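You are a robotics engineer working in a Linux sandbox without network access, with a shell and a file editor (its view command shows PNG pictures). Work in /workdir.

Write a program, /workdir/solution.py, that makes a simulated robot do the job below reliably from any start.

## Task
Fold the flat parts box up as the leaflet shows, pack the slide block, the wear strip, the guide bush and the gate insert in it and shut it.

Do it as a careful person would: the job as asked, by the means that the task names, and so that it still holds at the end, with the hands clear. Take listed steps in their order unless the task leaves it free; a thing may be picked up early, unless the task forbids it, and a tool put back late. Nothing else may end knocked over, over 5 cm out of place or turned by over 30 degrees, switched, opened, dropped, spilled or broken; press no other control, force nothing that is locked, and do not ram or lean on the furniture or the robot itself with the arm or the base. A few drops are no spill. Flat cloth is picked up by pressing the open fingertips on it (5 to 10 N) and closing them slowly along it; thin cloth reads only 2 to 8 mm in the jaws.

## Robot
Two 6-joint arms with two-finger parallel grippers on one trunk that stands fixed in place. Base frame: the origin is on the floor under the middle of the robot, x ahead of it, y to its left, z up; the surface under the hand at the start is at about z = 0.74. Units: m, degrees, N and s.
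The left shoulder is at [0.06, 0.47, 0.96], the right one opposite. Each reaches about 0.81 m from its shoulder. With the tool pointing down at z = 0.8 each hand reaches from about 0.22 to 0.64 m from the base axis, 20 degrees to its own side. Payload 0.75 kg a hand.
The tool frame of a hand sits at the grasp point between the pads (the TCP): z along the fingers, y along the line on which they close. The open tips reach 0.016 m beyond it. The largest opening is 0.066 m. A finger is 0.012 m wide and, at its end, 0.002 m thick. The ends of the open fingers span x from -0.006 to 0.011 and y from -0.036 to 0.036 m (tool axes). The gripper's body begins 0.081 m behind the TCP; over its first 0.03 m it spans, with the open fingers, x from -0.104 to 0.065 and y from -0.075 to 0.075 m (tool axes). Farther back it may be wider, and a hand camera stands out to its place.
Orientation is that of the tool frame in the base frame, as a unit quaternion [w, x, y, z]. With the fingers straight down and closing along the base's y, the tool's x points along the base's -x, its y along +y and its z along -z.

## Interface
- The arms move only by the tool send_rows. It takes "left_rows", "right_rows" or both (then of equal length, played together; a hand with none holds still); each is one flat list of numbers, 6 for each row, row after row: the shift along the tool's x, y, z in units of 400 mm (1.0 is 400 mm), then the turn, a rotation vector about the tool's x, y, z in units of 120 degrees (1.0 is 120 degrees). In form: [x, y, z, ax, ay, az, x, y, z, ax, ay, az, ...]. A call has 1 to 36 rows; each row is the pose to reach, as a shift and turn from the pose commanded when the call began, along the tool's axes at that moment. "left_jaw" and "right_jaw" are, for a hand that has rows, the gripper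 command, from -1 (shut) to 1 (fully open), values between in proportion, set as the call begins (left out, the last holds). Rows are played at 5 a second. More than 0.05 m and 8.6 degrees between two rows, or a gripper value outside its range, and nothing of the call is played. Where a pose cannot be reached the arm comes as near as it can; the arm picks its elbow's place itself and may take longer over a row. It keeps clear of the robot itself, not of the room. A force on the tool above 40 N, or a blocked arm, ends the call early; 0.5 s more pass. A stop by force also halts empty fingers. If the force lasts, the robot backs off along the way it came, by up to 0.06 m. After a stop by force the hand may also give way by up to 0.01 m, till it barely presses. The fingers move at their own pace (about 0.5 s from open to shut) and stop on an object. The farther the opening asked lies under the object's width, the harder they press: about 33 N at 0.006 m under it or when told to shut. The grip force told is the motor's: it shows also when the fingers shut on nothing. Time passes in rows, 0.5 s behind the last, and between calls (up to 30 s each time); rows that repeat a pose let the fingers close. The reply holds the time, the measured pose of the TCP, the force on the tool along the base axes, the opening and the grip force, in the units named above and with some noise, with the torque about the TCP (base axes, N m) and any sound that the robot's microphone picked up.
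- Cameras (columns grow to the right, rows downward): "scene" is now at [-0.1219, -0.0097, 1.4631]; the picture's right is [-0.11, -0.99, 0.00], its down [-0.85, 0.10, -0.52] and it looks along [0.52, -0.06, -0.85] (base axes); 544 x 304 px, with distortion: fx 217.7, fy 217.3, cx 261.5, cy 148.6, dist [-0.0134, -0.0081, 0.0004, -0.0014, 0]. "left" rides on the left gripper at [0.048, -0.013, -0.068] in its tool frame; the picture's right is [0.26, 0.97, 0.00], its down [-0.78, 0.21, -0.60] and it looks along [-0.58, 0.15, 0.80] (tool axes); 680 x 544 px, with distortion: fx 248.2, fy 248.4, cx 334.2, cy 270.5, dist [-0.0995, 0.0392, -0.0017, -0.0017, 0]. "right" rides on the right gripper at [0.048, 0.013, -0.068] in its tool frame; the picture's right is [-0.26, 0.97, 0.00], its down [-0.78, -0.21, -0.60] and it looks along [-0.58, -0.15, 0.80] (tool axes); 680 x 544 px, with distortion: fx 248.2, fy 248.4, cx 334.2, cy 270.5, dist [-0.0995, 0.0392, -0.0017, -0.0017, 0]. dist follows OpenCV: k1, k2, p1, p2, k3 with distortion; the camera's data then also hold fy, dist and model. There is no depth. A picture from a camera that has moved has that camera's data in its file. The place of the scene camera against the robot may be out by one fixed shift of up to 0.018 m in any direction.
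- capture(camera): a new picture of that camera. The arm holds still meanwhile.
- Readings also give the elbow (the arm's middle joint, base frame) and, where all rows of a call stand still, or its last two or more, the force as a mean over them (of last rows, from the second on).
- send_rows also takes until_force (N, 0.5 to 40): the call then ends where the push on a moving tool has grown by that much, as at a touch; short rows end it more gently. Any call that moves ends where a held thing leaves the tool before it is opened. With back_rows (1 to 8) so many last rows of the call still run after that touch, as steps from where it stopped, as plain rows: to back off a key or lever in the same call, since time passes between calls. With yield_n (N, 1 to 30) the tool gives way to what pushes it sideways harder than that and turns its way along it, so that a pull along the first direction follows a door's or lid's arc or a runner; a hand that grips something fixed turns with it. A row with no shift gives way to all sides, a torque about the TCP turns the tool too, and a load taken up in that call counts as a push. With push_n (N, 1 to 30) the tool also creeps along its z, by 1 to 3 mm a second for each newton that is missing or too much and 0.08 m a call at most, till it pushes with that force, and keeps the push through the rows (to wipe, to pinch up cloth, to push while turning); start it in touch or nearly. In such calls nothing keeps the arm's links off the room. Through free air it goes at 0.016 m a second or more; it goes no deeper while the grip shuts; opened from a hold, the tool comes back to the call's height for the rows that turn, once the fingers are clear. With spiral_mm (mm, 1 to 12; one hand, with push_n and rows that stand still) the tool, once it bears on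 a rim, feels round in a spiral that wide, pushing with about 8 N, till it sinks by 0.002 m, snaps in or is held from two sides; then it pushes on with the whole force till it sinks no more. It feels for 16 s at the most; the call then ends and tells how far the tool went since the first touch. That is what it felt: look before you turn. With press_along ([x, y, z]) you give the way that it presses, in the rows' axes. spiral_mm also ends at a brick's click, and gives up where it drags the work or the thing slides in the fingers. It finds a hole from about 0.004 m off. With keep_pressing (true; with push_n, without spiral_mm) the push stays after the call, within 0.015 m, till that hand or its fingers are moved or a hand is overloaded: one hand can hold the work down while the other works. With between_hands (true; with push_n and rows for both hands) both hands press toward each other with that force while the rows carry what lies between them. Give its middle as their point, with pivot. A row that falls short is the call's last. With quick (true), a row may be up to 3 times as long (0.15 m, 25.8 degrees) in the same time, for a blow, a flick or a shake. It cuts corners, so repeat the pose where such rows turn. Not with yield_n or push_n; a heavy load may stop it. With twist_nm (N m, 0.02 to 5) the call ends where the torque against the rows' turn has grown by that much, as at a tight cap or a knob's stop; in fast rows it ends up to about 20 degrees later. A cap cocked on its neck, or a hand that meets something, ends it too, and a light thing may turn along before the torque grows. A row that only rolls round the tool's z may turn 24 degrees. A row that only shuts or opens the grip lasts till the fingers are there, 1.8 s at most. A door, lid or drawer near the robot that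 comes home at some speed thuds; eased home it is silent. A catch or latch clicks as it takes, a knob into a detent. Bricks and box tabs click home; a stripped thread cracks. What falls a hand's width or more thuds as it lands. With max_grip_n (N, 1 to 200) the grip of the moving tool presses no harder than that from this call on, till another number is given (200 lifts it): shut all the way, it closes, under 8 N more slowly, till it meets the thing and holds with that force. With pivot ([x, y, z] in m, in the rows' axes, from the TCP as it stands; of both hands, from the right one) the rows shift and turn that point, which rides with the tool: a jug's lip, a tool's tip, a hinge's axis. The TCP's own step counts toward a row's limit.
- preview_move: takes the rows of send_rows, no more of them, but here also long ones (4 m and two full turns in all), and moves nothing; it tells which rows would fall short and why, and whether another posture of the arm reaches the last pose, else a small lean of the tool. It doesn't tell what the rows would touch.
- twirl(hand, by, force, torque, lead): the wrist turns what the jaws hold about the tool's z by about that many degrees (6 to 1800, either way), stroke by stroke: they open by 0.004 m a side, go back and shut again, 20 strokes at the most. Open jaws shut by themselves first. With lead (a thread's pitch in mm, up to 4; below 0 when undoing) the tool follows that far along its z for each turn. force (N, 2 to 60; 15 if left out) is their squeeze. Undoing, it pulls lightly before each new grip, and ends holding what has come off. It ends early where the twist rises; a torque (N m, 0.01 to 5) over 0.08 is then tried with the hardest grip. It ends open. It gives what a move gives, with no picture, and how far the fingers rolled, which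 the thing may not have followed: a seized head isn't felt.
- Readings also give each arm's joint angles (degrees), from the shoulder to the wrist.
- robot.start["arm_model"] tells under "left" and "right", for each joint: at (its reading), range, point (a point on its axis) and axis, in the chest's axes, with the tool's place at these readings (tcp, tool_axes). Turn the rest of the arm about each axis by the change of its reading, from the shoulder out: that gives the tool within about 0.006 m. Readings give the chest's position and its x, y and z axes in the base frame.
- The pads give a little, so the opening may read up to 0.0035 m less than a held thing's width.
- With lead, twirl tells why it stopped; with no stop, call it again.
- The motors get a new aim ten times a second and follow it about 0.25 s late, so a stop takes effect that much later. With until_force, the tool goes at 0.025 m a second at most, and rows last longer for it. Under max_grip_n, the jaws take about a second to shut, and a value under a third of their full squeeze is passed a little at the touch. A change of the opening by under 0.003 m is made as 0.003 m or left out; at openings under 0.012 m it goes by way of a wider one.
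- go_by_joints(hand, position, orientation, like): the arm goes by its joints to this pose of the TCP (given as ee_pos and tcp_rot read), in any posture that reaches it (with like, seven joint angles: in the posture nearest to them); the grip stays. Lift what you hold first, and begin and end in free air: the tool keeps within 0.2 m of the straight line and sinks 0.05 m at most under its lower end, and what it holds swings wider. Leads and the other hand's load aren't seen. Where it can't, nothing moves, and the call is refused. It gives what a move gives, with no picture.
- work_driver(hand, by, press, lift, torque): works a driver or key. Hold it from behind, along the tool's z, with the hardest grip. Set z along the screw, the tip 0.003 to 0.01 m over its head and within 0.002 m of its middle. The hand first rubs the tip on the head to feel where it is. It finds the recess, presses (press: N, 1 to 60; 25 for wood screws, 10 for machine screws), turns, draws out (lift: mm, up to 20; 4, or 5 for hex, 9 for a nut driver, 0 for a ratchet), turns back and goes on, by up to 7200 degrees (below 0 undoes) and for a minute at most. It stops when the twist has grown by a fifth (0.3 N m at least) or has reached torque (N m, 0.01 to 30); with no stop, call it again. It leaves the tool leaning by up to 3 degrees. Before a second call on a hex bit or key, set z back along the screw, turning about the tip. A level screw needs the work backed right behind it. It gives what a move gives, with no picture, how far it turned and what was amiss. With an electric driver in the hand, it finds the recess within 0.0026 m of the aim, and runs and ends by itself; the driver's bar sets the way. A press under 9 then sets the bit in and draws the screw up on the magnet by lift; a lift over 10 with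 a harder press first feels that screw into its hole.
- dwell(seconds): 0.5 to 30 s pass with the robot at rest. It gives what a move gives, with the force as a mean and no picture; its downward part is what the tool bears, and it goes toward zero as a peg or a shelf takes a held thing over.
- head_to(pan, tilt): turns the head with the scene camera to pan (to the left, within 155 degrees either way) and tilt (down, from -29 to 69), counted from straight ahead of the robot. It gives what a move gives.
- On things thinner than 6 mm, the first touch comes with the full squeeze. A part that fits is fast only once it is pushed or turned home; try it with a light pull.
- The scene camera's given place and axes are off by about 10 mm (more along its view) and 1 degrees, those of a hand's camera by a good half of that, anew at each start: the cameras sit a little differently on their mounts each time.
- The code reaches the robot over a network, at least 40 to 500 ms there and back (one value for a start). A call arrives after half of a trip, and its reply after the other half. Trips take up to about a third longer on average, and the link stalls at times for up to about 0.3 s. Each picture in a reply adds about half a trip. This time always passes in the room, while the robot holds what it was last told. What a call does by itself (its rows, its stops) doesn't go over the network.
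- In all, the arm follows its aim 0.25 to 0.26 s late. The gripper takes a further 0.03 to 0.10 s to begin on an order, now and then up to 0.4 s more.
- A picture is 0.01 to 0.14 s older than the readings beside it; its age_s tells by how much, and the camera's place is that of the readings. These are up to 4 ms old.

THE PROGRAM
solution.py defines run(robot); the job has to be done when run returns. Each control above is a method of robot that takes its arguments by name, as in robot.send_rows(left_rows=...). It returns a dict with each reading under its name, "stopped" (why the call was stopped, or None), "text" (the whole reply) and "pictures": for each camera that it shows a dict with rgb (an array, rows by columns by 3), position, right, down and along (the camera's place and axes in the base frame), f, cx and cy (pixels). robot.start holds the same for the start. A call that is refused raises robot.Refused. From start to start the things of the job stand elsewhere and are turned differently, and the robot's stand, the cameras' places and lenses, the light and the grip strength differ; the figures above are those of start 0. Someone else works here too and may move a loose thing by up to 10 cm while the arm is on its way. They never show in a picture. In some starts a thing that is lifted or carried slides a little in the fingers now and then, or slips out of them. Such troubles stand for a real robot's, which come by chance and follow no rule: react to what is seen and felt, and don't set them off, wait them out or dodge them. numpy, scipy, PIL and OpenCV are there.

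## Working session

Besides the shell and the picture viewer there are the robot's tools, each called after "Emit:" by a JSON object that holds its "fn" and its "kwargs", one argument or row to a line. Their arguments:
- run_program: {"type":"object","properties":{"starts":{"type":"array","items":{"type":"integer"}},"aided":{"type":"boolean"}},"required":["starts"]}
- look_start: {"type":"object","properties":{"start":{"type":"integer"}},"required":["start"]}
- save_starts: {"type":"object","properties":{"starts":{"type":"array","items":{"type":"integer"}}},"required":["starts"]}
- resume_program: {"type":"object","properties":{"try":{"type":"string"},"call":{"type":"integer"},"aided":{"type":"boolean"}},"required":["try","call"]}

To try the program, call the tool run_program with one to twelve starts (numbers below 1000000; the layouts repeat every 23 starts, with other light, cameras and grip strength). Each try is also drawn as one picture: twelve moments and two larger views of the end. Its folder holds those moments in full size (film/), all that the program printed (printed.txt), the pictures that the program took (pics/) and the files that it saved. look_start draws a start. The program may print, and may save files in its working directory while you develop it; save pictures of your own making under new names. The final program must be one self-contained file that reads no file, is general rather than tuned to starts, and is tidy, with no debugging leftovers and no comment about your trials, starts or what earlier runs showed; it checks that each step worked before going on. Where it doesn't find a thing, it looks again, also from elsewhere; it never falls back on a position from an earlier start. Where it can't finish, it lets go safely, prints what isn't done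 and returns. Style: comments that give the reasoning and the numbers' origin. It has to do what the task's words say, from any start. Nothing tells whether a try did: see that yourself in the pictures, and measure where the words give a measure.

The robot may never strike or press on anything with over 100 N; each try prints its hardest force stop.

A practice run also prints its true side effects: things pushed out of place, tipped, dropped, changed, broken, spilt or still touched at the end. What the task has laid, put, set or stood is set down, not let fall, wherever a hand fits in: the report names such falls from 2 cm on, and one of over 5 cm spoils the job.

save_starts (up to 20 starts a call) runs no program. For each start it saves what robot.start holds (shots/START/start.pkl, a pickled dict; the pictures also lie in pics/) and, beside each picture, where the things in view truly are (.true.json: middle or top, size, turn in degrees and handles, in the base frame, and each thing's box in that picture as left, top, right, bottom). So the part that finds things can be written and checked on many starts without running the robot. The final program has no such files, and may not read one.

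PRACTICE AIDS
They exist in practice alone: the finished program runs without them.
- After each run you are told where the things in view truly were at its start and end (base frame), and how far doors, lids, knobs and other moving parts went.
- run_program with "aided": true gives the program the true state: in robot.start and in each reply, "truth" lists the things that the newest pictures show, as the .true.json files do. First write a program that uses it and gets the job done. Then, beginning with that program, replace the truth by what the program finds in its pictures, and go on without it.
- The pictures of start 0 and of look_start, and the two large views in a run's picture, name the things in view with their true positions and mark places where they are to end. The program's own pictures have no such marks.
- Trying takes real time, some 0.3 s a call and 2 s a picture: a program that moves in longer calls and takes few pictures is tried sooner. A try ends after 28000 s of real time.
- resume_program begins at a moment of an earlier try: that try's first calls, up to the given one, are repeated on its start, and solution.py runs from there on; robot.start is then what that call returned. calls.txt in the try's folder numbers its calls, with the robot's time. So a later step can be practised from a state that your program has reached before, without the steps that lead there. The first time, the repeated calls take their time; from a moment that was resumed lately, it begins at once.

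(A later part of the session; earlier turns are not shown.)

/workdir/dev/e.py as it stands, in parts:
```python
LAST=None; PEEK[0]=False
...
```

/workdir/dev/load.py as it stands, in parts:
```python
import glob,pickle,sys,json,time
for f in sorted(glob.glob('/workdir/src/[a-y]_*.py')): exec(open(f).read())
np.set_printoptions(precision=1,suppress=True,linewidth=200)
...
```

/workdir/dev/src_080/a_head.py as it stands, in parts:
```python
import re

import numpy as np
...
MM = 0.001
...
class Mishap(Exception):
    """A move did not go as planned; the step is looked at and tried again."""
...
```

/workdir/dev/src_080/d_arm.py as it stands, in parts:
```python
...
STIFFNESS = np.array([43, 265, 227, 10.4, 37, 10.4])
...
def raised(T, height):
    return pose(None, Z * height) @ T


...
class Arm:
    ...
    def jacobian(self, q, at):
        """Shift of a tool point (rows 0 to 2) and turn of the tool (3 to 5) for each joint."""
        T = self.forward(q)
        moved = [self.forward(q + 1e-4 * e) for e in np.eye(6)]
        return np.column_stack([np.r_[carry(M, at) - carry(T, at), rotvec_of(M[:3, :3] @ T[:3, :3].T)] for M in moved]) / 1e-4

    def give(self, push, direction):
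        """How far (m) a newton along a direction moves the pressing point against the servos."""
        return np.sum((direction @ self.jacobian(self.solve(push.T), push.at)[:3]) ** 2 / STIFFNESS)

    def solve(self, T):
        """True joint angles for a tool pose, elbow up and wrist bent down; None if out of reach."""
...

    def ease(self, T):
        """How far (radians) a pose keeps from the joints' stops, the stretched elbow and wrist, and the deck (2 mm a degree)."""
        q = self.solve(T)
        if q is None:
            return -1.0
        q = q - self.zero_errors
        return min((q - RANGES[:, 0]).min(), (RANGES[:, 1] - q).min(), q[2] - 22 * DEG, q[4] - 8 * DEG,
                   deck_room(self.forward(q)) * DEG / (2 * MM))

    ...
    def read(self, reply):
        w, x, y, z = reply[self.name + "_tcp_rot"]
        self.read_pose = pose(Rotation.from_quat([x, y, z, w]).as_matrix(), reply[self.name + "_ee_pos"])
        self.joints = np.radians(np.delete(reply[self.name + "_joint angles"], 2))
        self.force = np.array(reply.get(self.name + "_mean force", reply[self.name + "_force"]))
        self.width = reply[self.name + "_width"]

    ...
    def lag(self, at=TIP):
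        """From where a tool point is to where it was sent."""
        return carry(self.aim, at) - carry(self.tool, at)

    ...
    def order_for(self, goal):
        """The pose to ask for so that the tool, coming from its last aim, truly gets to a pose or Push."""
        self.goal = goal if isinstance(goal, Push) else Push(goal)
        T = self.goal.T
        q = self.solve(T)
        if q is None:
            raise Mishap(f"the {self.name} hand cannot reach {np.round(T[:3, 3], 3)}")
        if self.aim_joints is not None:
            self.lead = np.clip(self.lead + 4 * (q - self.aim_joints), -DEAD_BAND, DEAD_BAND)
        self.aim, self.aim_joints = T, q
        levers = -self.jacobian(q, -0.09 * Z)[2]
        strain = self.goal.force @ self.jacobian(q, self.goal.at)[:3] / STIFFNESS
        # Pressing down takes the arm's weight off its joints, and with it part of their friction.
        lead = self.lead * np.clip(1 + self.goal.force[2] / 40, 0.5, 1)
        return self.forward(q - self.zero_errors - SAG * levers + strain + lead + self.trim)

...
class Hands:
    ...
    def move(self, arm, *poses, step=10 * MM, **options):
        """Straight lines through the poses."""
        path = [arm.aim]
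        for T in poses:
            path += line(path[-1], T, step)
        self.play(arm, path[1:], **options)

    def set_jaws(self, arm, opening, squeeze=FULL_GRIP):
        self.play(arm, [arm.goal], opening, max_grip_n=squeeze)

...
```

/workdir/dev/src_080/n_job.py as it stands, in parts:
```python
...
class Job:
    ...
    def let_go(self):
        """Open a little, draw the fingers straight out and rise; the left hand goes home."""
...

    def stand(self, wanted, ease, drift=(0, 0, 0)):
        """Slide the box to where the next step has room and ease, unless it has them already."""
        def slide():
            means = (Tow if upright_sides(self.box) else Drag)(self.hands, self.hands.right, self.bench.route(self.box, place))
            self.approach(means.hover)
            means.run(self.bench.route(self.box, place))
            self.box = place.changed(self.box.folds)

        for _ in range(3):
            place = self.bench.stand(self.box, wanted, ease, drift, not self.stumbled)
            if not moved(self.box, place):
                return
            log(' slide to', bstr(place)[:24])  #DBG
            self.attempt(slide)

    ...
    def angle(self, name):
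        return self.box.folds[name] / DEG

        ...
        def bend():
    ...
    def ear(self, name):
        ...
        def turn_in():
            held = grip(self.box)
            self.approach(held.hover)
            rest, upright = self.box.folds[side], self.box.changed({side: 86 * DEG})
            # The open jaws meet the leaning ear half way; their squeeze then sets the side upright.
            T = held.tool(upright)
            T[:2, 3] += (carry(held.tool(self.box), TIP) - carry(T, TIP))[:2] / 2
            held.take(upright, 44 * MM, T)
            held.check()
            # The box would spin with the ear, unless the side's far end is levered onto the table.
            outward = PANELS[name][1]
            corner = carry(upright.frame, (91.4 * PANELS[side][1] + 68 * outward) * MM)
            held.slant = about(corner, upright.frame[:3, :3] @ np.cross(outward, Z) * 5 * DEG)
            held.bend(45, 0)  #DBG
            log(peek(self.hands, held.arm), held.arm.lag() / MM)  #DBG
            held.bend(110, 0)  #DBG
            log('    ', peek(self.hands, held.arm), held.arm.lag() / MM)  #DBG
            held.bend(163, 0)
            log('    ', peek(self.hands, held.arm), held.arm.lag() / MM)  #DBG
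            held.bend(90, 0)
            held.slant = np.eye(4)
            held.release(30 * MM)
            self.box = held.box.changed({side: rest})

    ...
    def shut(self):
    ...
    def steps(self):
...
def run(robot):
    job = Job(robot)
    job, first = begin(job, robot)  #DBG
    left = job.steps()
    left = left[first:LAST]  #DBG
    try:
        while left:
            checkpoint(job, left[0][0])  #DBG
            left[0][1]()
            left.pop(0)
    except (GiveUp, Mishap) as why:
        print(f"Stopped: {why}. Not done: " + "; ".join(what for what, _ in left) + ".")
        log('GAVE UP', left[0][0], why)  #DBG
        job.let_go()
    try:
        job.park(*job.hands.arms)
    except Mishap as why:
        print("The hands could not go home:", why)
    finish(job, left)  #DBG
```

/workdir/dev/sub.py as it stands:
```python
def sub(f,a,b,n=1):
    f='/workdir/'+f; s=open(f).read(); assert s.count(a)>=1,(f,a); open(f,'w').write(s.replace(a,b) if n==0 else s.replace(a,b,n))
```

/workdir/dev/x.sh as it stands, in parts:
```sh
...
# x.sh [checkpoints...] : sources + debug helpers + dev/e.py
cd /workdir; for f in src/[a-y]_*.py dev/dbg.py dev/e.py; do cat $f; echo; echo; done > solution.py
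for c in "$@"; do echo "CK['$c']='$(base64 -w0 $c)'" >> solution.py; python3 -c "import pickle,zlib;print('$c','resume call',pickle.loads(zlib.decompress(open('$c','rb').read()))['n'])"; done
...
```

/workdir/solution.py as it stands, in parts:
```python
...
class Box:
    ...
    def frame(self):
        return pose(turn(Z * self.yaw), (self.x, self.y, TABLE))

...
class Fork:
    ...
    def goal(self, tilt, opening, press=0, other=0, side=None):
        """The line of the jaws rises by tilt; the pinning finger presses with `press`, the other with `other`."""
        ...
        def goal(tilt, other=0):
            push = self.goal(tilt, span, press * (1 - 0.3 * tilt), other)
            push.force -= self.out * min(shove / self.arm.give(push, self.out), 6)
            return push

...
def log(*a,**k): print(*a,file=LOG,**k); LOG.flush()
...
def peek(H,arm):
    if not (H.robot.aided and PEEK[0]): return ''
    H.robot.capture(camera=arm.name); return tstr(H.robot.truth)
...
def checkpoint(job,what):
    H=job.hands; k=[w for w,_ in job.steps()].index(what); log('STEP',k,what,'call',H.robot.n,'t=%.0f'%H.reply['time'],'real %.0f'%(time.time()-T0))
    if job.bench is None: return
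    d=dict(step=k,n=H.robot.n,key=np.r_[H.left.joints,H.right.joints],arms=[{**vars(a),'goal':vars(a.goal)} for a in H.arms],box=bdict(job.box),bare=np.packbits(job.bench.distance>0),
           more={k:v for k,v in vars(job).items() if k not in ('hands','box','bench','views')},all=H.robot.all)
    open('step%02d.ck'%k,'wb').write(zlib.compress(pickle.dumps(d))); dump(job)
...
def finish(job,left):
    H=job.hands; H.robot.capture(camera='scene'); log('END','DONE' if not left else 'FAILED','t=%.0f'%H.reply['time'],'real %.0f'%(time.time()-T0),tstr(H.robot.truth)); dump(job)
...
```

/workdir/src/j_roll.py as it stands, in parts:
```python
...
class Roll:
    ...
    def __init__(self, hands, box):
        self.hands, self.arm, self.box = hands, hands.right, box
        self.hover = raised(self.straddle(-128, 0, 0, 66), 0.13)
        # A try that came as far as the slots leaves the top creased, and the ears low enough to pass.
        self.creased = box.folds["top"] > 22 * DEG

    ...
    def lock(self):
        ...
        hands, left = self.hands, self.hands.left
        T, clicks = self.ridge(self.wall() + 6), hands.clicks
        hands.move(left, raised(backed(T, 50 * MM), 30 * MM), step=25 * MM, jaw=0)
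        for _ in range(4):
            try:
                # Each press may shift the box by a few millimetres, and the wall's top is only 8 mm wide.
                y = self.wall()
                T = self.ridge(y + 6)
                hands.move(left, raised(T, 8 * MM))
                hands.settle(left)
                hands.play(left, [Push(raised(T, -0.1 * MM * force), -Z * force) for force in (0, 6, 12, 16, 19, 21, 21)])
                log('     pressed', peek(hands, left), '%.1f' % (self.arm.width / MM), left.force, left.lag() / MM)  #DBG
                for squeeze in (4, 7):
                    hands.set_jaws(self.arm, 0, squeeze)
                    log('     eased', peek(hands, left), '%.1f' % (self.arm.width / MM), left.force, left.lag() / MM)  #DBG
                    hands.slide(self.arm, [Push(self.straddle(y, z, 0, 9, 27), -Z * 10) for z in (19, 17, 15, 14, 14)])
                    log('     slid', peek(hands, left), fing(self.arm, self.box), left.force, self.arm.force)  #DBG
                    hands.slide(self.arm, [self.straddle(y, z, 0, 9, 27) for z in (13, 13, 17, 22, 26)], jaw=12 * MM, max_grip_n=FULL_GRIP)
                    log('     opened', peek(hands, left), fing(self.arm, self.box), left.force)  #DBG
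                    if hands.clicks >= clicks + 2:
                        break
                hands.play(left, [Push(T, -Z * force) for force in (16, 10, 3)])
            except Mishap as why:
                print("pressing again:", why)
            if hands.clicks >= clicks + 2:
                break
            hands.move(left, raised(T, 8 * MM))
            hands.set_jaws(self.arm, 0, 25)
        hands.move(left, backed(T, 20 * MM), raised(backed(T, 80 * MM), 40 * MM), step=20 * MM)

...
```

```bash
cd /workdir; cat src/e_see.py src/f_survey.py src/g_follow.py src/h_bench.py
```

```text
# ---------------------------------------------------------------- finding and following the box
GRID = 4 * MM
SPOTTED = 0.2   # the least score at which a search is worth following up; the box in full view scores 0.5 to 0.9
MAP_X, MAP_Y = np.arange(0.0, 0.95, GRID), np.arange(-0.8, 0.5, GRID)


def top_view(view, image, height=TABLE):
    """An image of a view laid onto a level plane (rows along x, columns along y), and where it is valid."""
    gx, gy = np.meshgrid(MAP_X, MAP_Y, indexing="ij")
    pixels = view.project(np.stack([gx, gy, 0 * gx + height], -1))
    u = pixels.astype(np.float32)
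    return cv2.remap(image, u[..., 0], u[..., 1], cv2.INTER_LINEAR), view.shows(pixels)


def paleness(view):
    """Top view of how much less yellow than the table's wood each place is: 0 wood, 1 card."""
    rgb, valid = top_view(view, view.rgb.astype(np.float32))
    tint = np.log((rgb[..., 2] + 5) / (rgb[..., 0] + 5))
    middle = valid & (np.abs(MAP_X - 0.48) < 0.2)[:, None] & (np.abs(MAP_Y + 0.2) < 0.35)
    wood, card = np.percentile(tint[middle], [20, 85])
    return (tint - wood) / (card - wood), rgb, valid


def shadows(box, eye):
    """The panels' outlines as they fall on the table seen from a point."""
    poses = box.panel_poses()
    corners = [carry(poses[name], np.insert(piece, 2, 0, 1) * MM) for name in PANELS for piece in PANELS[name][3]]
    return [(eye + (c - eye) * (TABLE - eye[2]) / (c[:, 2:] - eye[2]))[:, :2] for c in corners]


def filled(outlines, origin, shape):
    """Outlines filled on a grid of map cells whose first lies at the origin."""
    image = np.zeros(shape, np.uint8)
    for outline in outlines:
        cv2.fillPoly(image, [np.round((outline - origin)[:, ::-1] / GRID * 16).astype(np.int32)], 1, shift=4)
    return image


def search_box(view, box, bench=None):
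    """Search a scene picture for the place where the box's outline holds most card, and a band round it least."""
    pale, rgb, valid = paleness(view)
    evidence = (np.clip(4 * (pale - 0.5), -1, 1) * valid).astype(np.float32)
    # The room's floor, the kit board and the leaflet at the table's far side are as pale as the card.
    if bench is None:
        evidence[valid & (rgb[..., 2] < 0.62 * np.percentile(rgb[..., 2][valid], 97))] = -1
        evidence[MAP_X > FAR_LIMIT + 0.05] = -1
    else:
        evidence[bench.distance < 5 * MM] = 0
    # Partly folded, the box looks much the same from both ends; but nothing turns it that far by chance.
    swing = 180 if bench is None else 60
    best, band = (-np.inf,), np.ones((11, 11), np.uint8)
    for change in np.radians(np.arange(-swing, swing, 3)):
        outlines = shadows(box.changed(shift=(0, 0, change)), view.camera[:3, 3])
        inside = filled(outlines, np.array([box.x, box.y]) - 90 * GRID, (181, 181))
        template = 2.0 * inside - cv2.dilate(inside, band)
        template[cv2.erode(inside, band) > 0] = 0.3
        fit = cv2.filter2D(evidence, -1, template.astype(np.float32), borderType=cv2.BORDER_CONSTANT)
        i, j = np.unravel_index(fit.argmax(), fit.shape)
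        best = max(best, (fit[i, j] / np.abs(template).sum(), MAP_X[i], MAP_Y[j], box.yaw + change))
    log('   search %.2f' % best[0])  #DBG
    found = Box(*best[1:], box.folds)
    found.fit = best[0]
    return found


def align_camera(view, box, slack, spread):
    """Correct a view's camera so that the box's borders fit; returns how many do, and the covariance.

    A coarse search over shifts of up to `slack` on the table comes first, as the blank has many
    parallel edges that a local fit could confuse."""
    outline = Outline(view, box)
    if len(outline.local) < 40:
        return 0, None

    def contrast(shift):
        return border_score(view, outline, view.project(carry(box.changed(shift=shift).frame, outline.local)), 4)

    shifts = np.arange(-slack, slack + MM, 5 * MM)
    turns = np.arange(-slack, slack + MM, 15 * MM) * 3.5
    shift = max(((dx, dy, da) for dx in shifts for dy in shifts for da in turns), key=contrast)
    view.camera = box.frame @ inverse(box.changed(shift=shift).frame) @ view.camera
    poses, camera, x = box.panel_poses(), view.camera, np.zeros(6)
    for reach in (16, 10, 6, 4, 3, 2):
        outline = Outline(view, box)
        outline.snap(reach)
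        for _ in range(3):
            weights = 1 / np.hypot(1, outline.misfit(poses, camera @ nudge(x)) * 3 / reach)
            x, covariance = least_squares(
                lambda x: np.r_[outline.misfit(poses, camera @ nudge(x)) * weights, x[:3] / spread, x[3:] / (3 * spread)], x, 1)
        view.camera = camera @ nudge(x)
    return np.mean(outline.found & (np.abs(outline.offset) < 1)), covariance


def finger_edges():
    """Points on the three straight borders that each open fingertip shows its hand's camera."""
    edges = []
    for s in (1, -1):
        near, far = finger(s) + 4.9 * MM * X, finger(s) - 5 * MM * X
        inner, outer = np.array([-0.34, 0.09 * s, -1]) * MM, np.array([0.23, 0.37 * s, -1]) * MM
        back = near + 1.6 * MM * s * Y
        edges += [(near - 2 * MM * X, far + 2 * MM * X), (far + 3 * inner, far + 38 * inner), (back + 2 * outer, back + 20 * outer)]
    return np.array([np.linspace(a, b, 12) for a, b in edges]) + 0.3 * MM * Z


class FingerPicture:
    """The black fingers against the brightest background that any of a hand's pictures had."""

    def __init__(self, arm, views):
        self.arm, self.view, self.points = arm, views[0], finger_edges()
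        self.image = cv2.GaussianBlur(np.max([v.rgb.mean(2) for v in views], 0), (0, 0), 0.7)
        shifts = np.stack(np.meshgrid(*[np.arange(-n, n + 1, 2) * MM for n in (12, 12, 30)]), -1).reshape(-1, 3)
        self.mount_error = np.r_[max(shifts, key=self.contrast), 0, 0, 0]
        for reach in (6, 3):
            pixels, self.normals = self.borders(self.mount_error)
            steps = np.arange(-reach, reach + 0.1, 0.25)
            level = self.view.sample(self.image, pixels[:, :, None] + steps[:, None] * self.normals[:, :, None])
            self.targets = pixels + steps[2:-2][np.abs(level[..., 4:] - level[..., :-4]).argmax(-1)][..., None] * self.normals
            self.trust = 1
            for _ in range(2):
                self.mount_error, _ = least_squares(lambda x: np.r_[self.misfit(x), x / MOUNT_SPREAD], self.mount_error, 2)
                self.trust = 1 / np.hypot(1, self.misfit(self.mount_error) / self.trust)

    def borders(self, mount_error):
        pixels = self.view.project(self.points, self.arm.mount @ nudge(mount_error))
        along = pixels[:, -1:] - pixels[:, :1]
        return pixels, along[..., ::-1] * [1, -1] / np.linalg.norm(along, axis=-1, keepdims=True)

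    def contrast(self, shift):
        pixels, normals = self.borders(np.r_[shift, 0, 0, 0])
        return np.abs(self.view.sample(self.image, pixels + 4 * normals) - self.view.sample(self.image, pixels - 4 * normals)).sum()

    def misfit(self, mount_error):
        return np.sum((self.borders(mount_error)[0] - self.targets) * self.normals, -1).ravel() * self.trust


# How far the joints' zeros and a camera's seat may be out: the robot's description gives 2 to 6
# degrees at the hand, and about 6 mm (more along the view) and 0.6 degrees at the mount.
ZERO_SPREAD = np.radians([1.2, 1.2, 1.2, 3, 3, 3])
MOUNT_SPREAD = np.r_[4 * MM, 4 * MM, 10 * MM, [0.7 * DEG] * 3]


class Sighting:
    """A hand camera's pose as the flat blank showed it, beside the readings of that moment."""

    def __init__(self, arm, view, box, covariance):
        self.arm, self.joints, self.read_pose = arm, arm.joints, arm.read_pose
        self.camera_in_box = inverse(box.frame) @ view.camera
        spread = 4 * covariance + np.diag([0.4 * MM] * 3 + [0.12 * DEG] * 3) ** 2
        self.weights = np.linalg.inv(np.linalg.cholesky(spread))

    def misfit(self, box, errors):
        tool = self.arm.corrected(self.joints, self.read_pose, errors[:6])
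        miss = inverse(box.frame @ self.camera_in_box) @ tool @ self.arm.mount @ nudge(errors[6:])
        return self.weights @ np.r_[miss[:3, 3], rotvec_of(miss[:3, :3])]


def adjust(arms, box, sightings, fingers):
    """Fit the joints' zeros, the cameras' seats and the blank's place to all sightings at once."""
    spread = np.r_[0.05, 0.05, 0.2, np.tile(np.r_[ZERO_SPREAD, MOUNT_SPREAD], len(arms))]

    def misfits(x):
        errors, moved = dict(zip(arms, x[3:].reshape(-1, 12))), box.changed(shift=x[:3])
        return [s.misfit(moved, errors[s.arm]) for s in sightings] + [f.misfit(errors[f.arm][6:]) for f in fingers]

    x = np.concatenate([np.zeros(3)] + [np.r_[arm.zero_errors, arm.mount_error] for arm in arms])
    trust = np.ones(len(sightings) + len(fingers))
    for _ in range(3):
        x, _ = least_squares(lambda x: np.concatenate([x / spread] + [m * w for m, w in zip(misfits(x), trust)]), x, 1)
        trust = [1 / np.hypot(1, np.sqrt(np.mean(m ** 2)) / 2) for m in misfits(x)]
    for arm, errors in zip(arms, x[3:].reshape(-1, 12)):
        arm.zero_errors, arm.mount_error = errors[:6], errors[6:]
    return box.changed(shift=x[:3])
# ---------------------------------------------------------------- looking round and calibrating
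DOWN = axes(-Z, Y)
PARK = {"left": placed([0.30, 0.33, 1.03], DOWN), "right": placed([0.31, -0.42, 1.03], DOWN)}
# Beyond this the upright leaflet may stand; no hand needs to go so far.
FAR_LIMIT = 0.64


def aimed(arm, target, R, distance, offset):
    """Tool pose whose camera has the target in the upper half of its picture, `offset` from the tool's z.

    The fingers hide much of the lower half."""
    return placed(target - R @ turn(-Y * offset) @ Z * distance, R, arm.mount[:3, 3])


def good_viewpoint(arm, T, height):
    corners = carry(T, np.vstack([BODY, TIP]))
    if arm.ease(T) < 10 * DEG or corners[:, 2].min() < TABLE + height or corners[:, 0].max() > FAR_LIMIT:
        return False
    q = arm.solve(T)
    return abs(q[3]) < 65 * DEG and abs(q[5]) < 140 * DEG


def overview(arm, target, along, distance, earlier):
    """A near-by pose that looks down on the target, the picture's width along a direction, from elsewhere than before."""
    def merit(T):
        parallax = min([np.linalg.norm((T @ arm.mount)[:2, 3] - view.camera[:2, 3]) for view in earlier] + [0.12])
        return parallax / 0.02 - 12 * (1 + T[2, 2]) - np.abs(arm.solve(T) - arm.aim_joints).max() - 6 * (1 - abs((T @ arm.mount)[:3, 0] @ along))

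    away = (target - arm.shoulder) * [1, 1, 0]
    target = np.clip(target - unit(away) * max(np.linalg.norm(away) - 0.62, 0), [NEAR_LIMIT, -1, 0], [FAR_LIMIT - 0.05, 1, 1])
    choice = [aimed(arm, target, leaning(tilt * DEG, heading(azimuth), heading(roll)), distance, 12 * DEG)
              for tilt in (0, 15, 30) for azimuth in np.radians(np.arange(0, 360, 45 if tilt else 360))
              for roll in np.radians(np.arange(0, 360, 20))]
    choice = [T for T in choice if good_viewpoint(arm, T, 0.16)]
    if not choice:
        raise GiveUp(f"the {arm.name} hand finds no place to look from")
    return max(choice, key=merit)


def viewpoints(arm, target, count):
    """Tool poses whose camera sees the target, chosen to differ as much as they can in every joint."""
    choice = []
    for tilt, distance in ((0, 0.3), (25, 0.24), (45, 0.24), (55, 0.3)):
        for azimuth in np.radians(np.arange(0, 360, 30 if tilt else 360)):
            for roll in np.radians(np.arange(0, 360, 30)):
                T = aimed(arm, target, leaning(tilt * DEG, heading(azimuth), heading(roll)), distance, 20 * DEG)
                if good_viewpoint(arm, T, 0.085):
                    choice.append((arm.solve(T) * [3, 3, 2, 1, 1.5, 0.5], T))
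    if len(choice) < count:
        raise GiveUp(f"the {arm.name} hand finds no place to look at the box from")
    chosen = [max(choice, key=lambda c: c[1][2, 3] - c[1][2, 2])]
    while len(chosen) < count:
        chosen.append(max(choice, key=lambda c: min(np.linalg.norm(c[0] - d[0]) for d in chosen)))
    route = [chosen.pop(0)]
    while chosen:
        route.append(chosen.pop(int(np.argmin([np.abs(c[0] - route[-1][0]).max() for c in chosen]))))
    return [T for _, T in route]


def calibrate(hands, box):
    """Use the flat blank as a target to find where hands and cameras truly are; returns the blank's place."""
    sightings, fingers = [], []
    for arm in hands.arms:
        arm.zero_errors, arm.mount_error = np.zeros(6), np.zeros(6)
    for arm in (hands.right, hands.left):
        target = carry(box.frame, [0, 0.02, 0])
        home = (arm.shoulder - target) * [1, 1, 0]
        target += unit(home) * max(np.linalg.norm(home) - 0.64, 0)
        views, used = [], 0
        for T in viewpoints(arm, target, 9):
            hands.go(arm, T)
            views.append(hands.look(arm))
            fit, covariance = align_camera(views[-1], box, (75, 45, 30, 15)[min(used, 3)] * MM, 20 * MM)
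            log('%.2f' % fit, end=' ')  #DBG
            if fit > 0.75:
                used += 1
                sightings.append(Sighting(arm, views[-1], box, covariance))
                box = adjust(hands.arms, box, sightings, fingers)
        if used < 5:
            raise Mishap(f"the {arm.name} hand's camera does not make out the flat box")
        fingers.append(FingerPicture(arm, views))
        box = adjust(hands.arms, box, sightings, fingers)
        log(arm.name, 'zero', arm.zero_errors / DEG, 'mount', arm.mount_error[:3] / MM, arm.mount_error[3:] / DEG, 'finger px %.2f' % np.abs(fingers[-1].misfit(arm.mount_error)).mean(), 'box %.1f %.1f %.2f' % (box.x / MM, box.y / MM, box.yaw / DEG))  #DBG
        hands.go(arm, PARK[arm.name])
    return box
def refine(views, box, free, reaches=(8, 5, 3, 2), panels=PANELS, unsure=()):
    """Fit the box's place and the named creases to the white borders in the views."""
    spread = np.r_[10 * MM, 10 * MM, 4 * DEG, [(8 if n in unsure else 2) * DEG for n in free],
                   np.tile([0.7 * MM] * 3 + [0.25 * DEG] * 3, len(views))]
    x = np.zeros(len(spread))

    def unpack(x):
        folds = {name: box.folds[name] + change for name, change in zip(free, x[3:])}
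        return box.changed(folds, x[:3]), [c @ nudge(n) for c, n in zip(cameras, x[3 + len(free):].reshape(-1, 6))]

    def misfits(x):
        moved, nudged = unpack(x)
        poses = moved.panel_poses()
        return np.concatenate([o.misfit(poses, c) for o, c in zip(outlines, nudged)])

    cameras = [view.camera for view in views]
    for reach in reaches:
        moved, nudged = unpack(x)
        outlines = [Outline(view, moved, camera, panels) for view, camera in zip(views, nudged)]
        for outline in outlines:
            outline.snap(reach)
        for _ in range(2):
            # Neighbouring border points share their errors, so each counts as a 2 px measurement.
            weights = 0.5 / np.hypot(1, misfits(x) * 3 / reach)
            x, covariance = least_squares(lambda x: np.r_[misfits(x) * weights, x / spread], x, 1)
    moved, _ = unpack(x)
    good = np.concatenate([o.found for o in outlines]) & (np.abs(misfits(x)) < 1.2)
    # A newest picture that disagrees with older ones means that the box has been moved in between.
    newest = good[len(good) - len(outlines[-1].found):]
    moved.fit = min(good.mean(), newest.mean() + 0.15 if len(newest) > 40 else 1) if len(good) > 40 else 0.0
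    moved.support = good.sum() - 1.5 * (~good).sum()
    moved.doubt = max([np.sqrt(covariance[3 + k, 3 + k]) for k, name in enumerate(free) if name in unsure], default=0)
    moved.outlines = outlines  #DBG
    return moved


def border_score(view, outline, pixels, width):
    """Sum of the steps in brightness across supposed borders."""
    level = view.log_pale[width]
    step = view.sample(level, pixels - width * outline.normals) - view.sample(level, pixels + width * outline.normals)
    return np.sum(np.clip(step, -0.4, 0.4) * view.shows(pixels))


def follow(views, box, outcome, slack):
    """Find the box again near where it was. An outcome gives, for the creases that have changed, degrees or a range of them."""
    unsure = {name: angles for name, angles in outcome.items() if isinstance(angles, tuple)}
    box = box.changed({name: angle * DEG for name, angle in outcome.items() if name not in unsure})
    known = [n for n in PANELS if not any(n in family(name) for name in unsure)]
    outlines = [Outline(view, box, panels=known) for view in views]

    def place_score(shift):
        move = box.changed(shift=shift).frame @ inverse(box.frame)
        return sum(border_score(v, o, v.project(carry(move, o.points)), 4) for v, o in zip(views, outlines))

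    shifts = np.arange(-slack, slack + MM, 4 * MM)
    turns = np.arange(-slack, slack + MM, 5 * MM) * 6
    places, starts = sorted(((dx, dy, da) for dx in shifts for dy in shifts for da in turns), key=place_score), []
    # The box has many parallel edges, so the coarse search's best place may be a false one.
    while places and len(starts) < 3:
        starts.append(places[-1])
        places = [place for place in places if np.hypot(*np.subtract(place, starts[-1])[:2]) > 5 * MM]
    box = max((refine(views, box.changed(shift=start), [], (8, 5, 3), known) for start in starts), key=lambda fitted: fitted.support)

    def likeliest(start, name, count):
        """The angles at which the panel's borders show best. Borders that should show and do not count against."""
        trials = [start.changed({name: angle * DEG}) for angle in range(unsure[name][0], unsure[name][1] + 1, 2)]
        outlines = [[Outline(view, trial, panels=family(name)) for view in views] for trial in trials]
        score = np.array([sum(border_score(o.view, o, o.pixels, 2) - 0.05 * len(o.pixels) for o in each) for each in outlines])
        peaks = [k for k in np.argsort(-score) if score[k] >= score[max(k - 2, 0):k + 3].max()]
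        return [trials[k] for k in peaks[:count]]

    trials = [box]
    for name in unsure:
        trials = [trial for start in trials for trial in likeliest(start, name, 4 if len(trials) == 1 else 1)]
    free = [n for n in CREASES if n in unsure or abs(box.folds[n]) > 3 * DEG]
    return max((refine(views, trial, free, (4, 3, 2), unsure=unsure) for trial in trials), key=lambda fitted: fitted.support)
# ---------------------------------------------------------------- room on the table, and moving the box about
# The deck hides the table nearer than this from the head, so no finger presses there.
NEAR_LIMIT = 0.27


class Bench:
    """Where the table is bare: wherever a scene picture showed wood, and under the blank."""

    def __init__(self, views, blank):
        under = filled(shadows(blank, Z * 10), np.array([MAP_X[0], MAP_Y[0]]), (len(MAP_X), len(MAP_Y)))
        bare = cv2.dilate(under, np.ones((7, 7), np.uint8))
        for view in views:
            pale, _, valid = paleness(view)
            bare |= valid & (pale < 0.45)
        bare = cv2.morphologyEx(bare, cv2.MORPH_CLOSE, np.ones((5, 5), np.uint8))
        hidden = MAP_X < NEAR_LIMIT + 0.02
        bare[hidden] = bare[hidden.sum()]
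        bare[MAP_X < DECK_EDGE - 0.03] = 0
        self.distance = (cv2.distanceTransform(bare, cv2.DIST_L2, 5) - cv2.distanceTransform(1 - bare, cv2.DIST_L2, 5)) * GRID

    def room(self, outline, box):
        """The least distance from the box's outline (in its own axes) to anything else."""
        cells = (carry(box.frame, outline)[:, :2] - [MAP_X[0], MAP_Y[0]]) / GRID
        return map_coordinates(self.distance, cells.T, order=1, mode="nearest").min()

    def stand(self, box, wanted, ease, drift, may_stay):
        """The place nearest the wanted one (x, y, yaw in degrees) where the box has room and the hands have ease.

        `drift` is how far the work will shove the box, in its own axes."""
        outline = Box(0, 0, 0, box.folds).rims()[::5]
        outline = np.vstack([outline, outline + drift])

        def cost(place):
            return np.hypot(place.x - wanted[0], place.y - wanted[1]) / (20 * MM) + abs(wrap(place.yaw - wanted[2] * DEG)) / (5 * DEG)

        steps = np.arange(-7, 8) * 15 * MM
        places = sorted((Box(wanted[0] + dx, wanted[1] + dy, (wanted[2] + da) * DEG, box.folds)
                         for dx in steps for dy in steps for da in range(-20, 21, 5) if wanted[0] + dx > NEAR_LIMIT + 0.02), key=cost)
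        best, best_margin = None, -np.inf
        for place in ([box] if may_stay and abs(wrap(box.yaw - wanted[2] * DEG)) < 22 * DEG else []) + places:
            # Enough is 10 mm of room and 7 degrees of ease; a place that the box already has may have less.
            # Room gives way first: a neighbour nudged by some millimetres is no harm, a pose out of reach is.
            margin = (self.room(outline, place) + 20 * MM) / (30 * MM) + 0.23 * (place is box)
            if margin > best_margin:
                margin = min(margin, ease(place) / (7 * DEG) + 0.3 * (place is box))
                if margin >= 1:
                    return place
                if margin > best_margin:
                    best, best_margin = place, margin
        log('   tight stand %.2f' % best_margin)  #DBG
        return best

    def route(self, box, goal):
        """States that take the box to a place, by the half-way place that leaves most room on a short way."""
        outline = Box(0, 0, 0, box.folds).rims()[::5]
        enough = min(self.room(outline, box), self.room(outline, goal), 15 * MM)
        middle = blend(box, goal, 0.5)
        quarter = wrap(goal.yaw - box.yaw) / 4

        def states(shift, count):
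            via = middle.changed(shift=shift)
            return [blend(a, b, k / count) for a, b in ((box, via), (via, goal)) for k in range(count)] + [goal]

        def merit(shift):
            room = min(self.room(outline, state) for state in states(shift, 4))
            return min(room, enough) - 0.05 * np.hypot(*shift[:2]) - 0.01 * abs(shift[2]) - (middle.x + shift[0] < NEAR_LIMIT + 0.02)

        steps = np.arange(-4, 5) * 25 * MM
        shift = max(((dx, dy, da * quarter) for dx in steps for dy in steps for da in (-1, 0, 1)), key=merit)
        length = np.hypot(goal.x - box.x, goal.y - box.y) / 2 + np.hypot(*shift[:2])
        log('   route room %.0f of %.0f' % (min(self.room(outline, s) for s in states(shift, 4)) / MM, enough / MM))  #DBG
        return states(shift, int(max(length / (12 * MM), (2 * abs(quarter) + abs(shift[2])) / (4 * DEG))) + 1)
```

```bash
cd /workdir; cat src/i_fold.py
```

```text
# ---------------------------------------------------------------- folding with one hand
HOVER = 0.11


class Fork:
    """One finger pins the card beside a crease while the other prises up the flat panel beyond it.

    The blank weighs too little to stay put against a crease, so something must hold it down."""

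    def __init__(self, hands, arm, box, name, along):
        self.hands, self.arm = hands, arm
        poses = box.panel_poses()
        parent = poses[PANELS[name][0]]
        point, axis = crease_line(name)
        self.out = parent[:3, :3] @ PANELS[name][1]
        # The front wall is taken by the fold of its hem, since the hem itself stands up by then.
        edge = carry(poses["top"], crease_line("inner")[0]) if name == "front" else carry(poses[name], point + PANELS[name][1] * panel_length(name))
        reach = (edge - carry(parent, point)) @ self.out + CARD / 2 * np.sin(box.folds[name])
        self.inset = min(OPEN - 3.5 * MM - reach, 20 * MM)
        self.span = self.inset + reach
        self.overhang = edge[2] - TABLE + 12 * MM if name == "front" else None
        self.start = self.pin = carry(parent, point + np.abs(axis) * along + Z * CARD / 2) - self.out * self.inset
        self.flat = -CARD / OPEN   # the tilt with one finger on the card and one on the table
        self.ease, self.side = max((arm.path_ease([self.goal(tilt, OPEN, side=side).T for tilt in np.radians([0, 15, 30, 44])]), side)
                                   for side in (1, -1))
        if min(self.pin[0], edge[0] + (self.pin - carry(parent, point))[0]) < NEAR_LIMIT - 0.01:
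            self.ease = min(self.ease, 0)
        self.hover = raised(self.goal(0, OPEN).T, HOVER)

    def goal(self, tilt, opening, press=0, other=0, side=None):
        """The line of the jaws rises by tilt; the pinning finger presses with `press`, the other with `other`."""
        side = side or self.side
        R = axes(self.out * np.sin(tilt) - Z * np.cos(tilt), side * (self.out * np.cos(tilt) + Z * np.sin(tilt)))
        heel = 2 * MM * (tilt > 0)   # a tilted fingertip stands on the outer edge of its 2 mm end
        at = finger(-side, opening + 2 * heel)
        centre = at + (finger(side, opening) - at) * other / max(press + other, 1)
        return Push(placed(self.pin - self.out * heel, R, at), -Z * (press + other), centre)

    def land(self, press):
        hands, arm = self.hands, self.arm
        T = self.goal(self.flat, OPEN).T
        if self.overhang:
            outside = pose(None, self.out * 18 * MM) @ T
            hands.move(arm, raised(outside, 70 * MM), raised(outside, self.overhang), step=15 * MM, jaw=OPEN)
        else:
            hands.move(arm, raised(T, 50 * MM), step=25 * MM, jaw=OPEN)
        hands.move(arm, raised(T, 6 * MM), step=15 * MM)
        hands.settle(arm)
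        hands.play(arm, [T, self.goal(self.flat, OPEN, press / 2, 2), self.goal(self.flat, OPEN, press, 3)])

    def prise(self, span, squeeze, press, tilts, shove):
        """Squeeze the panel's edge toward the pin and tilt the hand: friction takes the edge along.

        The hand also shoves inward. Dragged the other way, the blank would load only the pin."""
        def goal(tilt, other=0):
            push = self.goal(tilt, span, press * (1 - 0.3 * tilt), other)
            push.force -= self.out * min(shove / self.arm.give(push, self.out), 6)
            return push

        self.hands.play(self.arm, [goal(self.flat, 3)] * 3, span - 18 * MM, max_grip_n=squeeze)
        tips(self, 'squeezed (span %.1f)' % (span / MM))  #DBG
        for part in tilts:
            span = self.arm.width
            self.hands.play(self.arm, [goal(tilt) for tilt in np.radians(part)])
            tips(self, 'tilted')  #DBG

    def slid(self):
        """How far the pinning finger, and the blank under it, has slid."""
        return (carry(self.arm.tool, finger(-self.side, self.arm.width)) - self.start) * [1, 1, 0]

    def lower(self, tilt, press):
        """Let the panel go and put the free finger back on the table; the blank stays where it has slid to."""
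        self.pin = self.pin - self.arm.lag(finger(-self.side, self.arm.width)) * [1, 1, 0]
        # Opening the jaws of a steeply tilted hand would drive the pinning finger into the table.
        self.hands.play(self.arm, [self.goal(t, self.arm.width, press) for t in np.linspace(tilt, 16 * DEG, 4)])
        self.hands.play(self.arm, [self.goal(t, OPEN, press) for t in np.linspace(14 * DEG, self.flat, 4)], OPEN)

    def pump(self):
        """Two strokes: the first breaks the crease, the second gets under the edge that then stands up."""
        self.land(18)
        self.prise(self.span, 10, 19, [(-1, 1, 3, 5, 7.5, 10), range(13, 38, 3)], 38 * MM)
        self.lower(37 * DEG, 10)
        self.prise(self.span - 2 * MM, 7, 15, [range(2, 43, 4)], 19 * MM)

    def leave(self):
        """Open the jaws with the pinning finger kept in place, so that the panel springs back unhindered."""
        arm = self.arm
        T = placed(carry(arm.tool, finger(-self.side, arm.width)) + Z * 3 * MM, arm.aim[:3, :3], finger(-self.side))
        self.hands.move(arm, T, step=12 * MM, jaw=OPEN, max_grip_n=FULL_GRIP)
        self.hands.move(arm, raised(backed(T, 25 * MM), 25 * MM), raised(self.goal(0, OPEN).T, HOVER), step=20 * MM)


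class Grip:
    """A panel held by its faces. Turning it presses its parent onto the table, which gives the counter-force."""

    def __init__(self, hands, arm, name, tips, inward, states, sides=(1, -1)):
        """The fingers point along `inward` and end at `tips`, both given in the flat blank."""
        self.hands, self.arm, self.name, self.box = hands, arm, name, states[0]
        self.slant = np.eye(4)   # how the hand departs from the box's true shape, to put a load on it
        poses = [box.panel_poses()[name] for box in states]
        seats = [placed(tips, axes(inward, side * Z)) for side in sides]
        self.ease, self.seat = max(((arm.path_ease([backed(poses[0] @ seat, 35 * MM)] + [T @ seat for T in poses]), seat) for seat in seats),
                                   key=lambda pair: pair[0])
        self.hover = backed(self.tool(self.box), 30 * MM)
        self.hover = raised(self.hover, max(TABLE + 0.1 - carry(self.hover, TIP)[2], 30 * MM))

    def tool(self, box):
        return self.slant @ box.panel_poses()[self.name] @ self.seat

    def take(self, box, opening, T=None):
        self.box, T = box, self.tool(box) if T is None else T
        self.hands.move(self.arm, raised(backed(T, 35 * MM), 20 * MM), step=25 * MM, jaw=opening, max_grip_n=FULL_GRIP)
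        self.hands.move(self.arm, backed(T, 30 * MM))
        self.hands.settle(self.arm)
        self.hands.move(self.arm, T)
        self.hands.set_jaws(self.arm, 0)
        log('   grip %.1f' % (self.arm.width / MM), self.arm.lag() / MM, end='')  #DBG

    def check(self):
        """Card in the jaws reads 1.8 mm, as the pads give; shut on nothing they read 0."""
        if not 0.8 * MM < self.arm.width < 6 * MM:
            raise Mishap(f"the {self.name} is not in the jaws")

    def scoop(self, box, held):
        """Take a panel that stands flatter than the hand can lean: the squeeze brings it up to the state `held`."""
        angle = np.arcsin(-self.tool(held)[2, 2])
        point, out = crease_line(self.name)[0], PANELS[self.name][1]
        along = carry(self.seat, TIP) - point
        along -= out * np.dot(along, out)
        crossing = carry(box.panel_poses()[self.name], point + along + out * (panel_length(self.name) - 11 * MM))
        T = placed(crossing, self.tool(held)[:3, :3], TIP - Z * 10 * MM)
        T = backed(T, max(TABLE + 3 * MM + 15 * MM * np.cos(angle) - carry(T, TIP)[2], 0) / np.sin(angle))
        self.take(held, 30 * MM, T)
        # The squeeze can bring the panel upright only as the hand rises.
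        self.box = self.box.changed(shift=(carry(T, TIP) - carry(self.tool(self.box), TIP)) * [1, 1, 0])
        self.hands.move(self.arm, self.tool(self.box), step=4 * MM)
        log('   risen %.1f' % (self.arm.width / MM), self.arm.lag() / MM)  #DBG
        self.check()

    def bring(self, box, press=0, step=10 * MM):
        n = max(len(line(self.tool(self.box), self.tool(box), step)), int(abs(box.folds[self.name] - self.box.folds[self.name]) / (6 * DEG)))
        # Where the arm is stiff, half a millimetre of error would use up a newton; so the aim also goes a little lower.
        path = [Push(raised(self.tool(blend(self.box, box, k / n)), -0.1 * MM * press), -Z * press) for k in range(n + 1)]
        self.box = box
        self.hands.play(self.arm, path)

    def bend(self, degrees, press=3):
        self.bring(self.box.changed({self.name: degrees * DEG}), press)

    def take_higher(self, by):
        """Grip again nearer the edge. The panel must stand at rest, or it would lift the box with the finger."""
        self.hands.play(self.arm, [self.tool(self.box)] * 2, 26 * MM)
        self.seat = backed(self.seat, by)
        self.hands.move(self.arm, self.tool(self.box))
        self.hands.set_jaws(self.arm, 0)
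        self.check()

    def flatten(self, stages):
        """Beyond 136 degrees the hand cannot lean with the panel; the upper finger presses it on alone.

        A stage is the jaws' opening (mm) and rows of the panel's angle, the hand's lean and the force."""
        upper = -1 if self.seat[2, 1] > 0 else 1
        spot = carry(self.seat, TIP) - Z * CARD / 2

        def goal(opening, angle, lean, force):
            R = self.tool(self.box.changed({self.name: (90 + lean) * DEG}))[:3, :3]
            at = finger(upper, max(opening * MM, CARD))
            point = carry(self.box.changed({self.name: angle * DEG}).panel_poses()[self.name], spot)
            return Push(placed(point, R, at), -Z * force, at)

        try:
            for opening, rows in stages:
                self.hands.play(self.arm, [goal(opening, *row) for row in rows], opening * MM)
        except Mishap:
            pass   # stopped by force, the panel has been pressed as far as it goes
        log('   flatten', opening, peek(self.hands, self.arm), self.arm.force, self.arm.lag(self.arm.goal.at) / MM)  #DBG
        angle, lean, force = rows[-1]
        self.hands.play(self.arm, [goal(opening, a, min(lean, a - 90), force * max(a - 140, 0) / (angle - 140) / 2)
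                                   for a in np.arange(angle, 90, -8)])
        self.hands.move(self.arm, raised(self.arm.aim, 70 * MM), step=20 * MM)

    def release(self, opening):
        T = self.tool(self.box)
        self.hands.play(self.arm, [T] * 2, opening)
        self.hands.move(self.arm, backed(T, 40 * MM), raised(backed(T, 40 * MM), 40 * MM), step=20 * MM)


# A crease springs back to 0.6 of what it was bent beyond 15 degrees, so only a panel pressed nearly
# flat stays upright. The sides' ears meet the walls at 150 degrees; the wings can go to 176.
PRESS_DOWN = [(0, [(140, 46, 6), (144, 46, 10), (146, 46, 12)]), (13, [(148, 46, 12), (148, 46, 12), (150, 40, 14), (151, 40, 16)])]
PRESS_FLAT = [PRESS_DOWN[0], (13, [(149, 46, 12), (152, 40, 12)]), (20, [(156, 32, 13), (162, 24, 13)]),
              (26, [(167, 15, 13), (172, 8, 14), (176, 5, 15), (176, 5, 15)])]


def edge_grip(hands, arm, name, along, states, depth=22 * MM):
    point, axis = crease_line(name)
    out = PANELS[name][1]
    return Grip(hands, arm, name, point + np.abs(axis) * along + out * (panel_length(name) - depth), -out, states)


def ear_grip(hands, arm, box, name):
    """From above, on the upright side's ear, with ease to roll it in by 165 degrees."""
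    side = PANELS[name][0]
    up = PANELS[side][1]
    states = [box.changed({side: 86 * DEG, name: angle}) for angle in np.linspace(box.folds[name], 165 * DEG, 5)]
    return Grip(hands, arm, name, crease_line(name)[0] + PANELS[name][1] * 34 * MM + up * 126 * MM, -up, states)


class Drag:
    """The fingertips press on a flat wing or ear and slide the blank: rubber grips card better than card does wood."""
    PRESS = 12

    def __init__(self, hands, arm, states):
        self.hands, self.arm = hands, arm
        few = states[:-1:3] + states[-1:]

        def merit(seat):
            path = [state.frame @ seat for state in few]
            ease, points = arm.path_ease(path), np.array(path)[:, :3, 3]
            # Fingertips twist on the card unless they travel some 0.25 m for each radian that it is to turn.
            lacking = 0.25 * np.abs(wrap(np.diff([state.yaw for state in few]))) - np.linalg.norm(np.diff(points, axis=0), axis=1)
            return -9 if ease < 0 else (min(ease, 12 * DEG) - 4 * lacking.clip(0).sum() - 5 * max(NEAR_LIMIT - points[:, 0].min(), 0)
                                        - 0.02 * np.abs(arm.solve(path[0]) - arm.aim_joints).max())

        spots = [(sign * 107, 205) for sign in SIDES.values()]
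        spots += [(sign * 116, y) for side, sign in SIDES.items() for y in (-96, 94) if states[0].folds[side + " side"] < 5 * DEG]
        self.seat = max((placed(np.r_[np.array(spot) * MM, CARD], axes(-Z, heading(roll)))
                         for spot in spots for roll in np.radians(np.arange(0, 360, 30))), key=merit)
        self.hover = raised(states[0].frame @ self.seat, HOVER)
        log('   drag', carry(self.seat, TIP)[:2] / MM, '%.2f' % merit(self.seat))  #DBG

    def run(self, states):
        hands, arm = self.hands, self.arm
        path = [states[0].frame @ self.seat]
        for state in states[1:]:
            path += line(path[-1], state.frame @ self.seat, 14 * MM)
        hands.move(arm, raised(path[0], 6 * MM), step=20 * MM, jaw=20 * MM)
        hands.settle(arm)
        pulls = [Push(T, self.PRESS * (0.3 * unit(T[:3, 3] - last[:3, 3]) - Z)) for last, T in zip(path, path[1:])]
        hands.play(arm, [Push(path[0], -Z * share * self.PRESS) for share in (0, 0.5, 1)] + pulls
                   + [Push(path[-1], -Z * share * self.PRESS) for share in (1, 0.5, 0)])
        hands.move(arm, raised(path[-1], 10 * MM), raised(path[-1], HOVER), step=20 * MM)


class Tow:
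    """Once a side stands up, it is the handle by which the box is slid."""

    def __init__(self, hands, arm, states):
        def grip(name):
            lifted = {name: min(states[0].folds[name] + 10 * DEG, 88 * DEG)}
            return edge_grip(hands, arm, name, 0, [state.changed(lifted) for state in states[::3] + states[-1:]])

        self.held = max((grip(name) for name in upright_sides(states[0])), key=lambda grip: grip.ease)
        self.hover = raised(self.held.tool(self.held.box), 80 * MM)

    def run(self, states):
        held = self.held
        states = [state.changed({held.name: held.box.folds[held.name]}) for state in states]
        held.take(states[0], 44 * MM)
        held.check()
        held.hands.play(held.arm, [Push(held.tool(state), -Z) for state in states])
        held.box = states[-1]
        held.release(44 * MM)


def upright_sides(box):
    return [side + " side" for side in SIDES if box.folds[side + " side"] > 55 * DEG]
```

```bash
cd /workdir; cat > /tmp/p.py <<'EOF'
exec(open('/workdir/dev/sub.py').read())
sub('src/j_roll.py','''            hands.move(left, raised(T, 8 * MM))
            hands.set_jaws(self.arm, 0, 25)
''','''            hands.set_jaws(self.arm, 0, 25)
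''')
sub('src/j_roll.py','# A try that came as far as the slots leaves','# An attempt that came as far as the slots leaves')
sub('src/n_job.py','''            held.bend(45, 0)  #DBG
            log(peek(self.hands, held.arm), held.arm.lag() / MM)  #DBG
            held.bend(110, 0)  #DBG
            log('    ', peek(self.hands, held.arm), held.arm.lag() / MM)  #DBG
            held.bend(163, 0)
            log('    ', peek(self.hands, held.arm), held.arm.lag() / MM)  #DBG
            held.bend(90, 0)
''','''            # From 163 degrees it springs back to just under a right angle. The arm catches up between the stages.
            for degrees in (45, 110, 163, 90):
                held.bend(degrees, 0)
                log('    ', peek(self.hands, held.arm), held.arm.lag() / MM)  #DBG
''')
sub('src/d_arm.py','''        return np.sum((direction @ self.jacobian(self.solve(push.T), push.at)[:3]) ** 2 / STIFFNESS)
''','''        return np.sum((direction @ self.jacobian(self.reach(push.T), push.at)[:3]) ** 2 / STIFFNESS)
''')
sub('src/d_arm.py','''    def ease(self, T):
''','''    def reach(self, T):
        q = self.solve(T)
        if q is None:
            raise Mishap(f"the {self.name} hand cannot reach {np.round(T[:3, 3], 3)}")
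        return q

    def ease(self, T):
''')
sub('src/d_arm.py','''        T = self.goal.T
        q = self.solve(T)
        if q is None:
            raise Mishap(f"the {self.name} hand cannot reach {np.round(T[:3, 3], 3)}")
''','''        T = self.goal.T
        q = self.reach(T)
''')
sub('src/n_job.py','''    def stand(self, wanted, ease, drift=(0, 0, 0)):
''','''    def carry_out(self, step):
        """A mishap outside a step's own attempts, as on the way to a look, begins the step anew."""
        for _ in range(2):
            try:
                return step()
            except Mishap as why:
                print("beginning the step again:", why)
                log('  AGAIN', why)  #DBG
                self.let_go()
        step()

    def stand(self, wanted, ease, drift=(0, 0, 0)):
''')
sub('src/n_job.py','''    left = job.steps()
    left = left[first:LAST]  #DBG
    try:
        while left:
            checkpoint(job, left[0][0])  #DBG
            left[0][1]()
            left.pop(0)
    except (GiveUp, Mishap) as why:
        print(f"Stopped: {why}. Not done: " + "; ".join(what for what, _ in left) + ".")
        log('GAVE UP', left[0][0], why)  #DBG
        job.let_go()
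''','''    to_do = job.steps()
    to_do = to_do[first:LAST]  #DBG
    try:
        while to_do:
            checkpoint(job, to_do[0][0])  #DBG
            job.carry_out(to_do[0][1])
            to_do.pop(0)
        print("The box is folded, packed and shut.")
    except Exception as why:   # whatever the cause, the hands must let go and stand clear
        print(f"Stopped: {why}. Not done: " + "; ".join(what for what, _ in to_do) + ".")
        log('GAVE UP', to_do[0][0], why, traceback.format_exc())  #DBG
        job.let_go()
''')
sub('src/n_job.py','finish(job, left)','finish(job, to_do)')
sub('src/a_head.py','import re\n','''"""Fold the flat parts box up as its leaflet shows, pack the four parts in it and shut it.

The head's camera finds the flat blank. The blank then serves as the target on which both arms and
their cameras are calibrated, as the readings alone are some degrees out at the fingertips.

From there on the box is followed as a model of hinged panels, fitted to the hand's pictures before
and after every action. That fit is also the check: a step is repeated until its creases rest at the
wanted angles. Between steps the box is slid to where the arms have room and reach for the next one.

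Poses are 4 x 4 matrices in the base frame. Lengths are metres and angles radians, except in the
tables and arguments that are marked as mm or degrees.
"""
import re
''')
s=open('src/g_follow.py').read()
open('src/g_follow.py','w').write('# ---------------------------------------------------------------- following the box\n'+s)
sub('src/e_see.py','finding and following the box','finding the box, and fitting the cameras to it')
EOF
python3 /tmp/p.py
cat > dev/final.py <<'EOF'
#!/usr/bin/env python3
# final.py : build the tidy solution.py from src/
import glob,re,subprocess
parts=[]
for f in sorted(glob.glob('/workdir/src/[a-y]_*.py')):
    parts.append(''.join(l for l in open(f) if not l.rstrip().endswith('#DBG')).strip('\n'))
s=re.sub(r'\n{4,}','\n\n\n','\n\n\n'.join(parts))+'\n'
open('/workdir/solution.py','w').write(s)
compile(s,'solution.py','exec')
print(len(s.split('\n')),'lines; longest',max(map(len,s.split('\n'))))
for w in ('log(','peek','DBG','truth','open('):
    for l in s.split('\n'):
        if re.search(r'(?<![\w.])'+re.escape(w),l): print('LEFT:',l)
print(subprocess.run('python3 -m pyflakes /workdir/solution.py',shell=True,capture_output=True,text=True))
EOF
python3 dev/final.py; echo 'LAST=None; PEEK[0]=False' > dev/e.py; ls runs | sed -E 's/.*start//' | sort -n | uniq | tr '\n' ' '
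```

```text
2206 lines; longest 149
CompletedProcess(args='python3 -m pyflakes /workdir/solution.py', returncode=1, stdout='', stderr='
python3.13: No module named pyflakes\n')
0 1 2 3 4 5 6 7 8 9 10 11 12 13 14 15 16 17 18 19 20 22 23 25 26 31 33 34 35 36 37 39 41 44 47 50 51 53 54 55 56 57 59 61 62 66 69 71 72 75 77 81 83 86 87 88 90 91 
```

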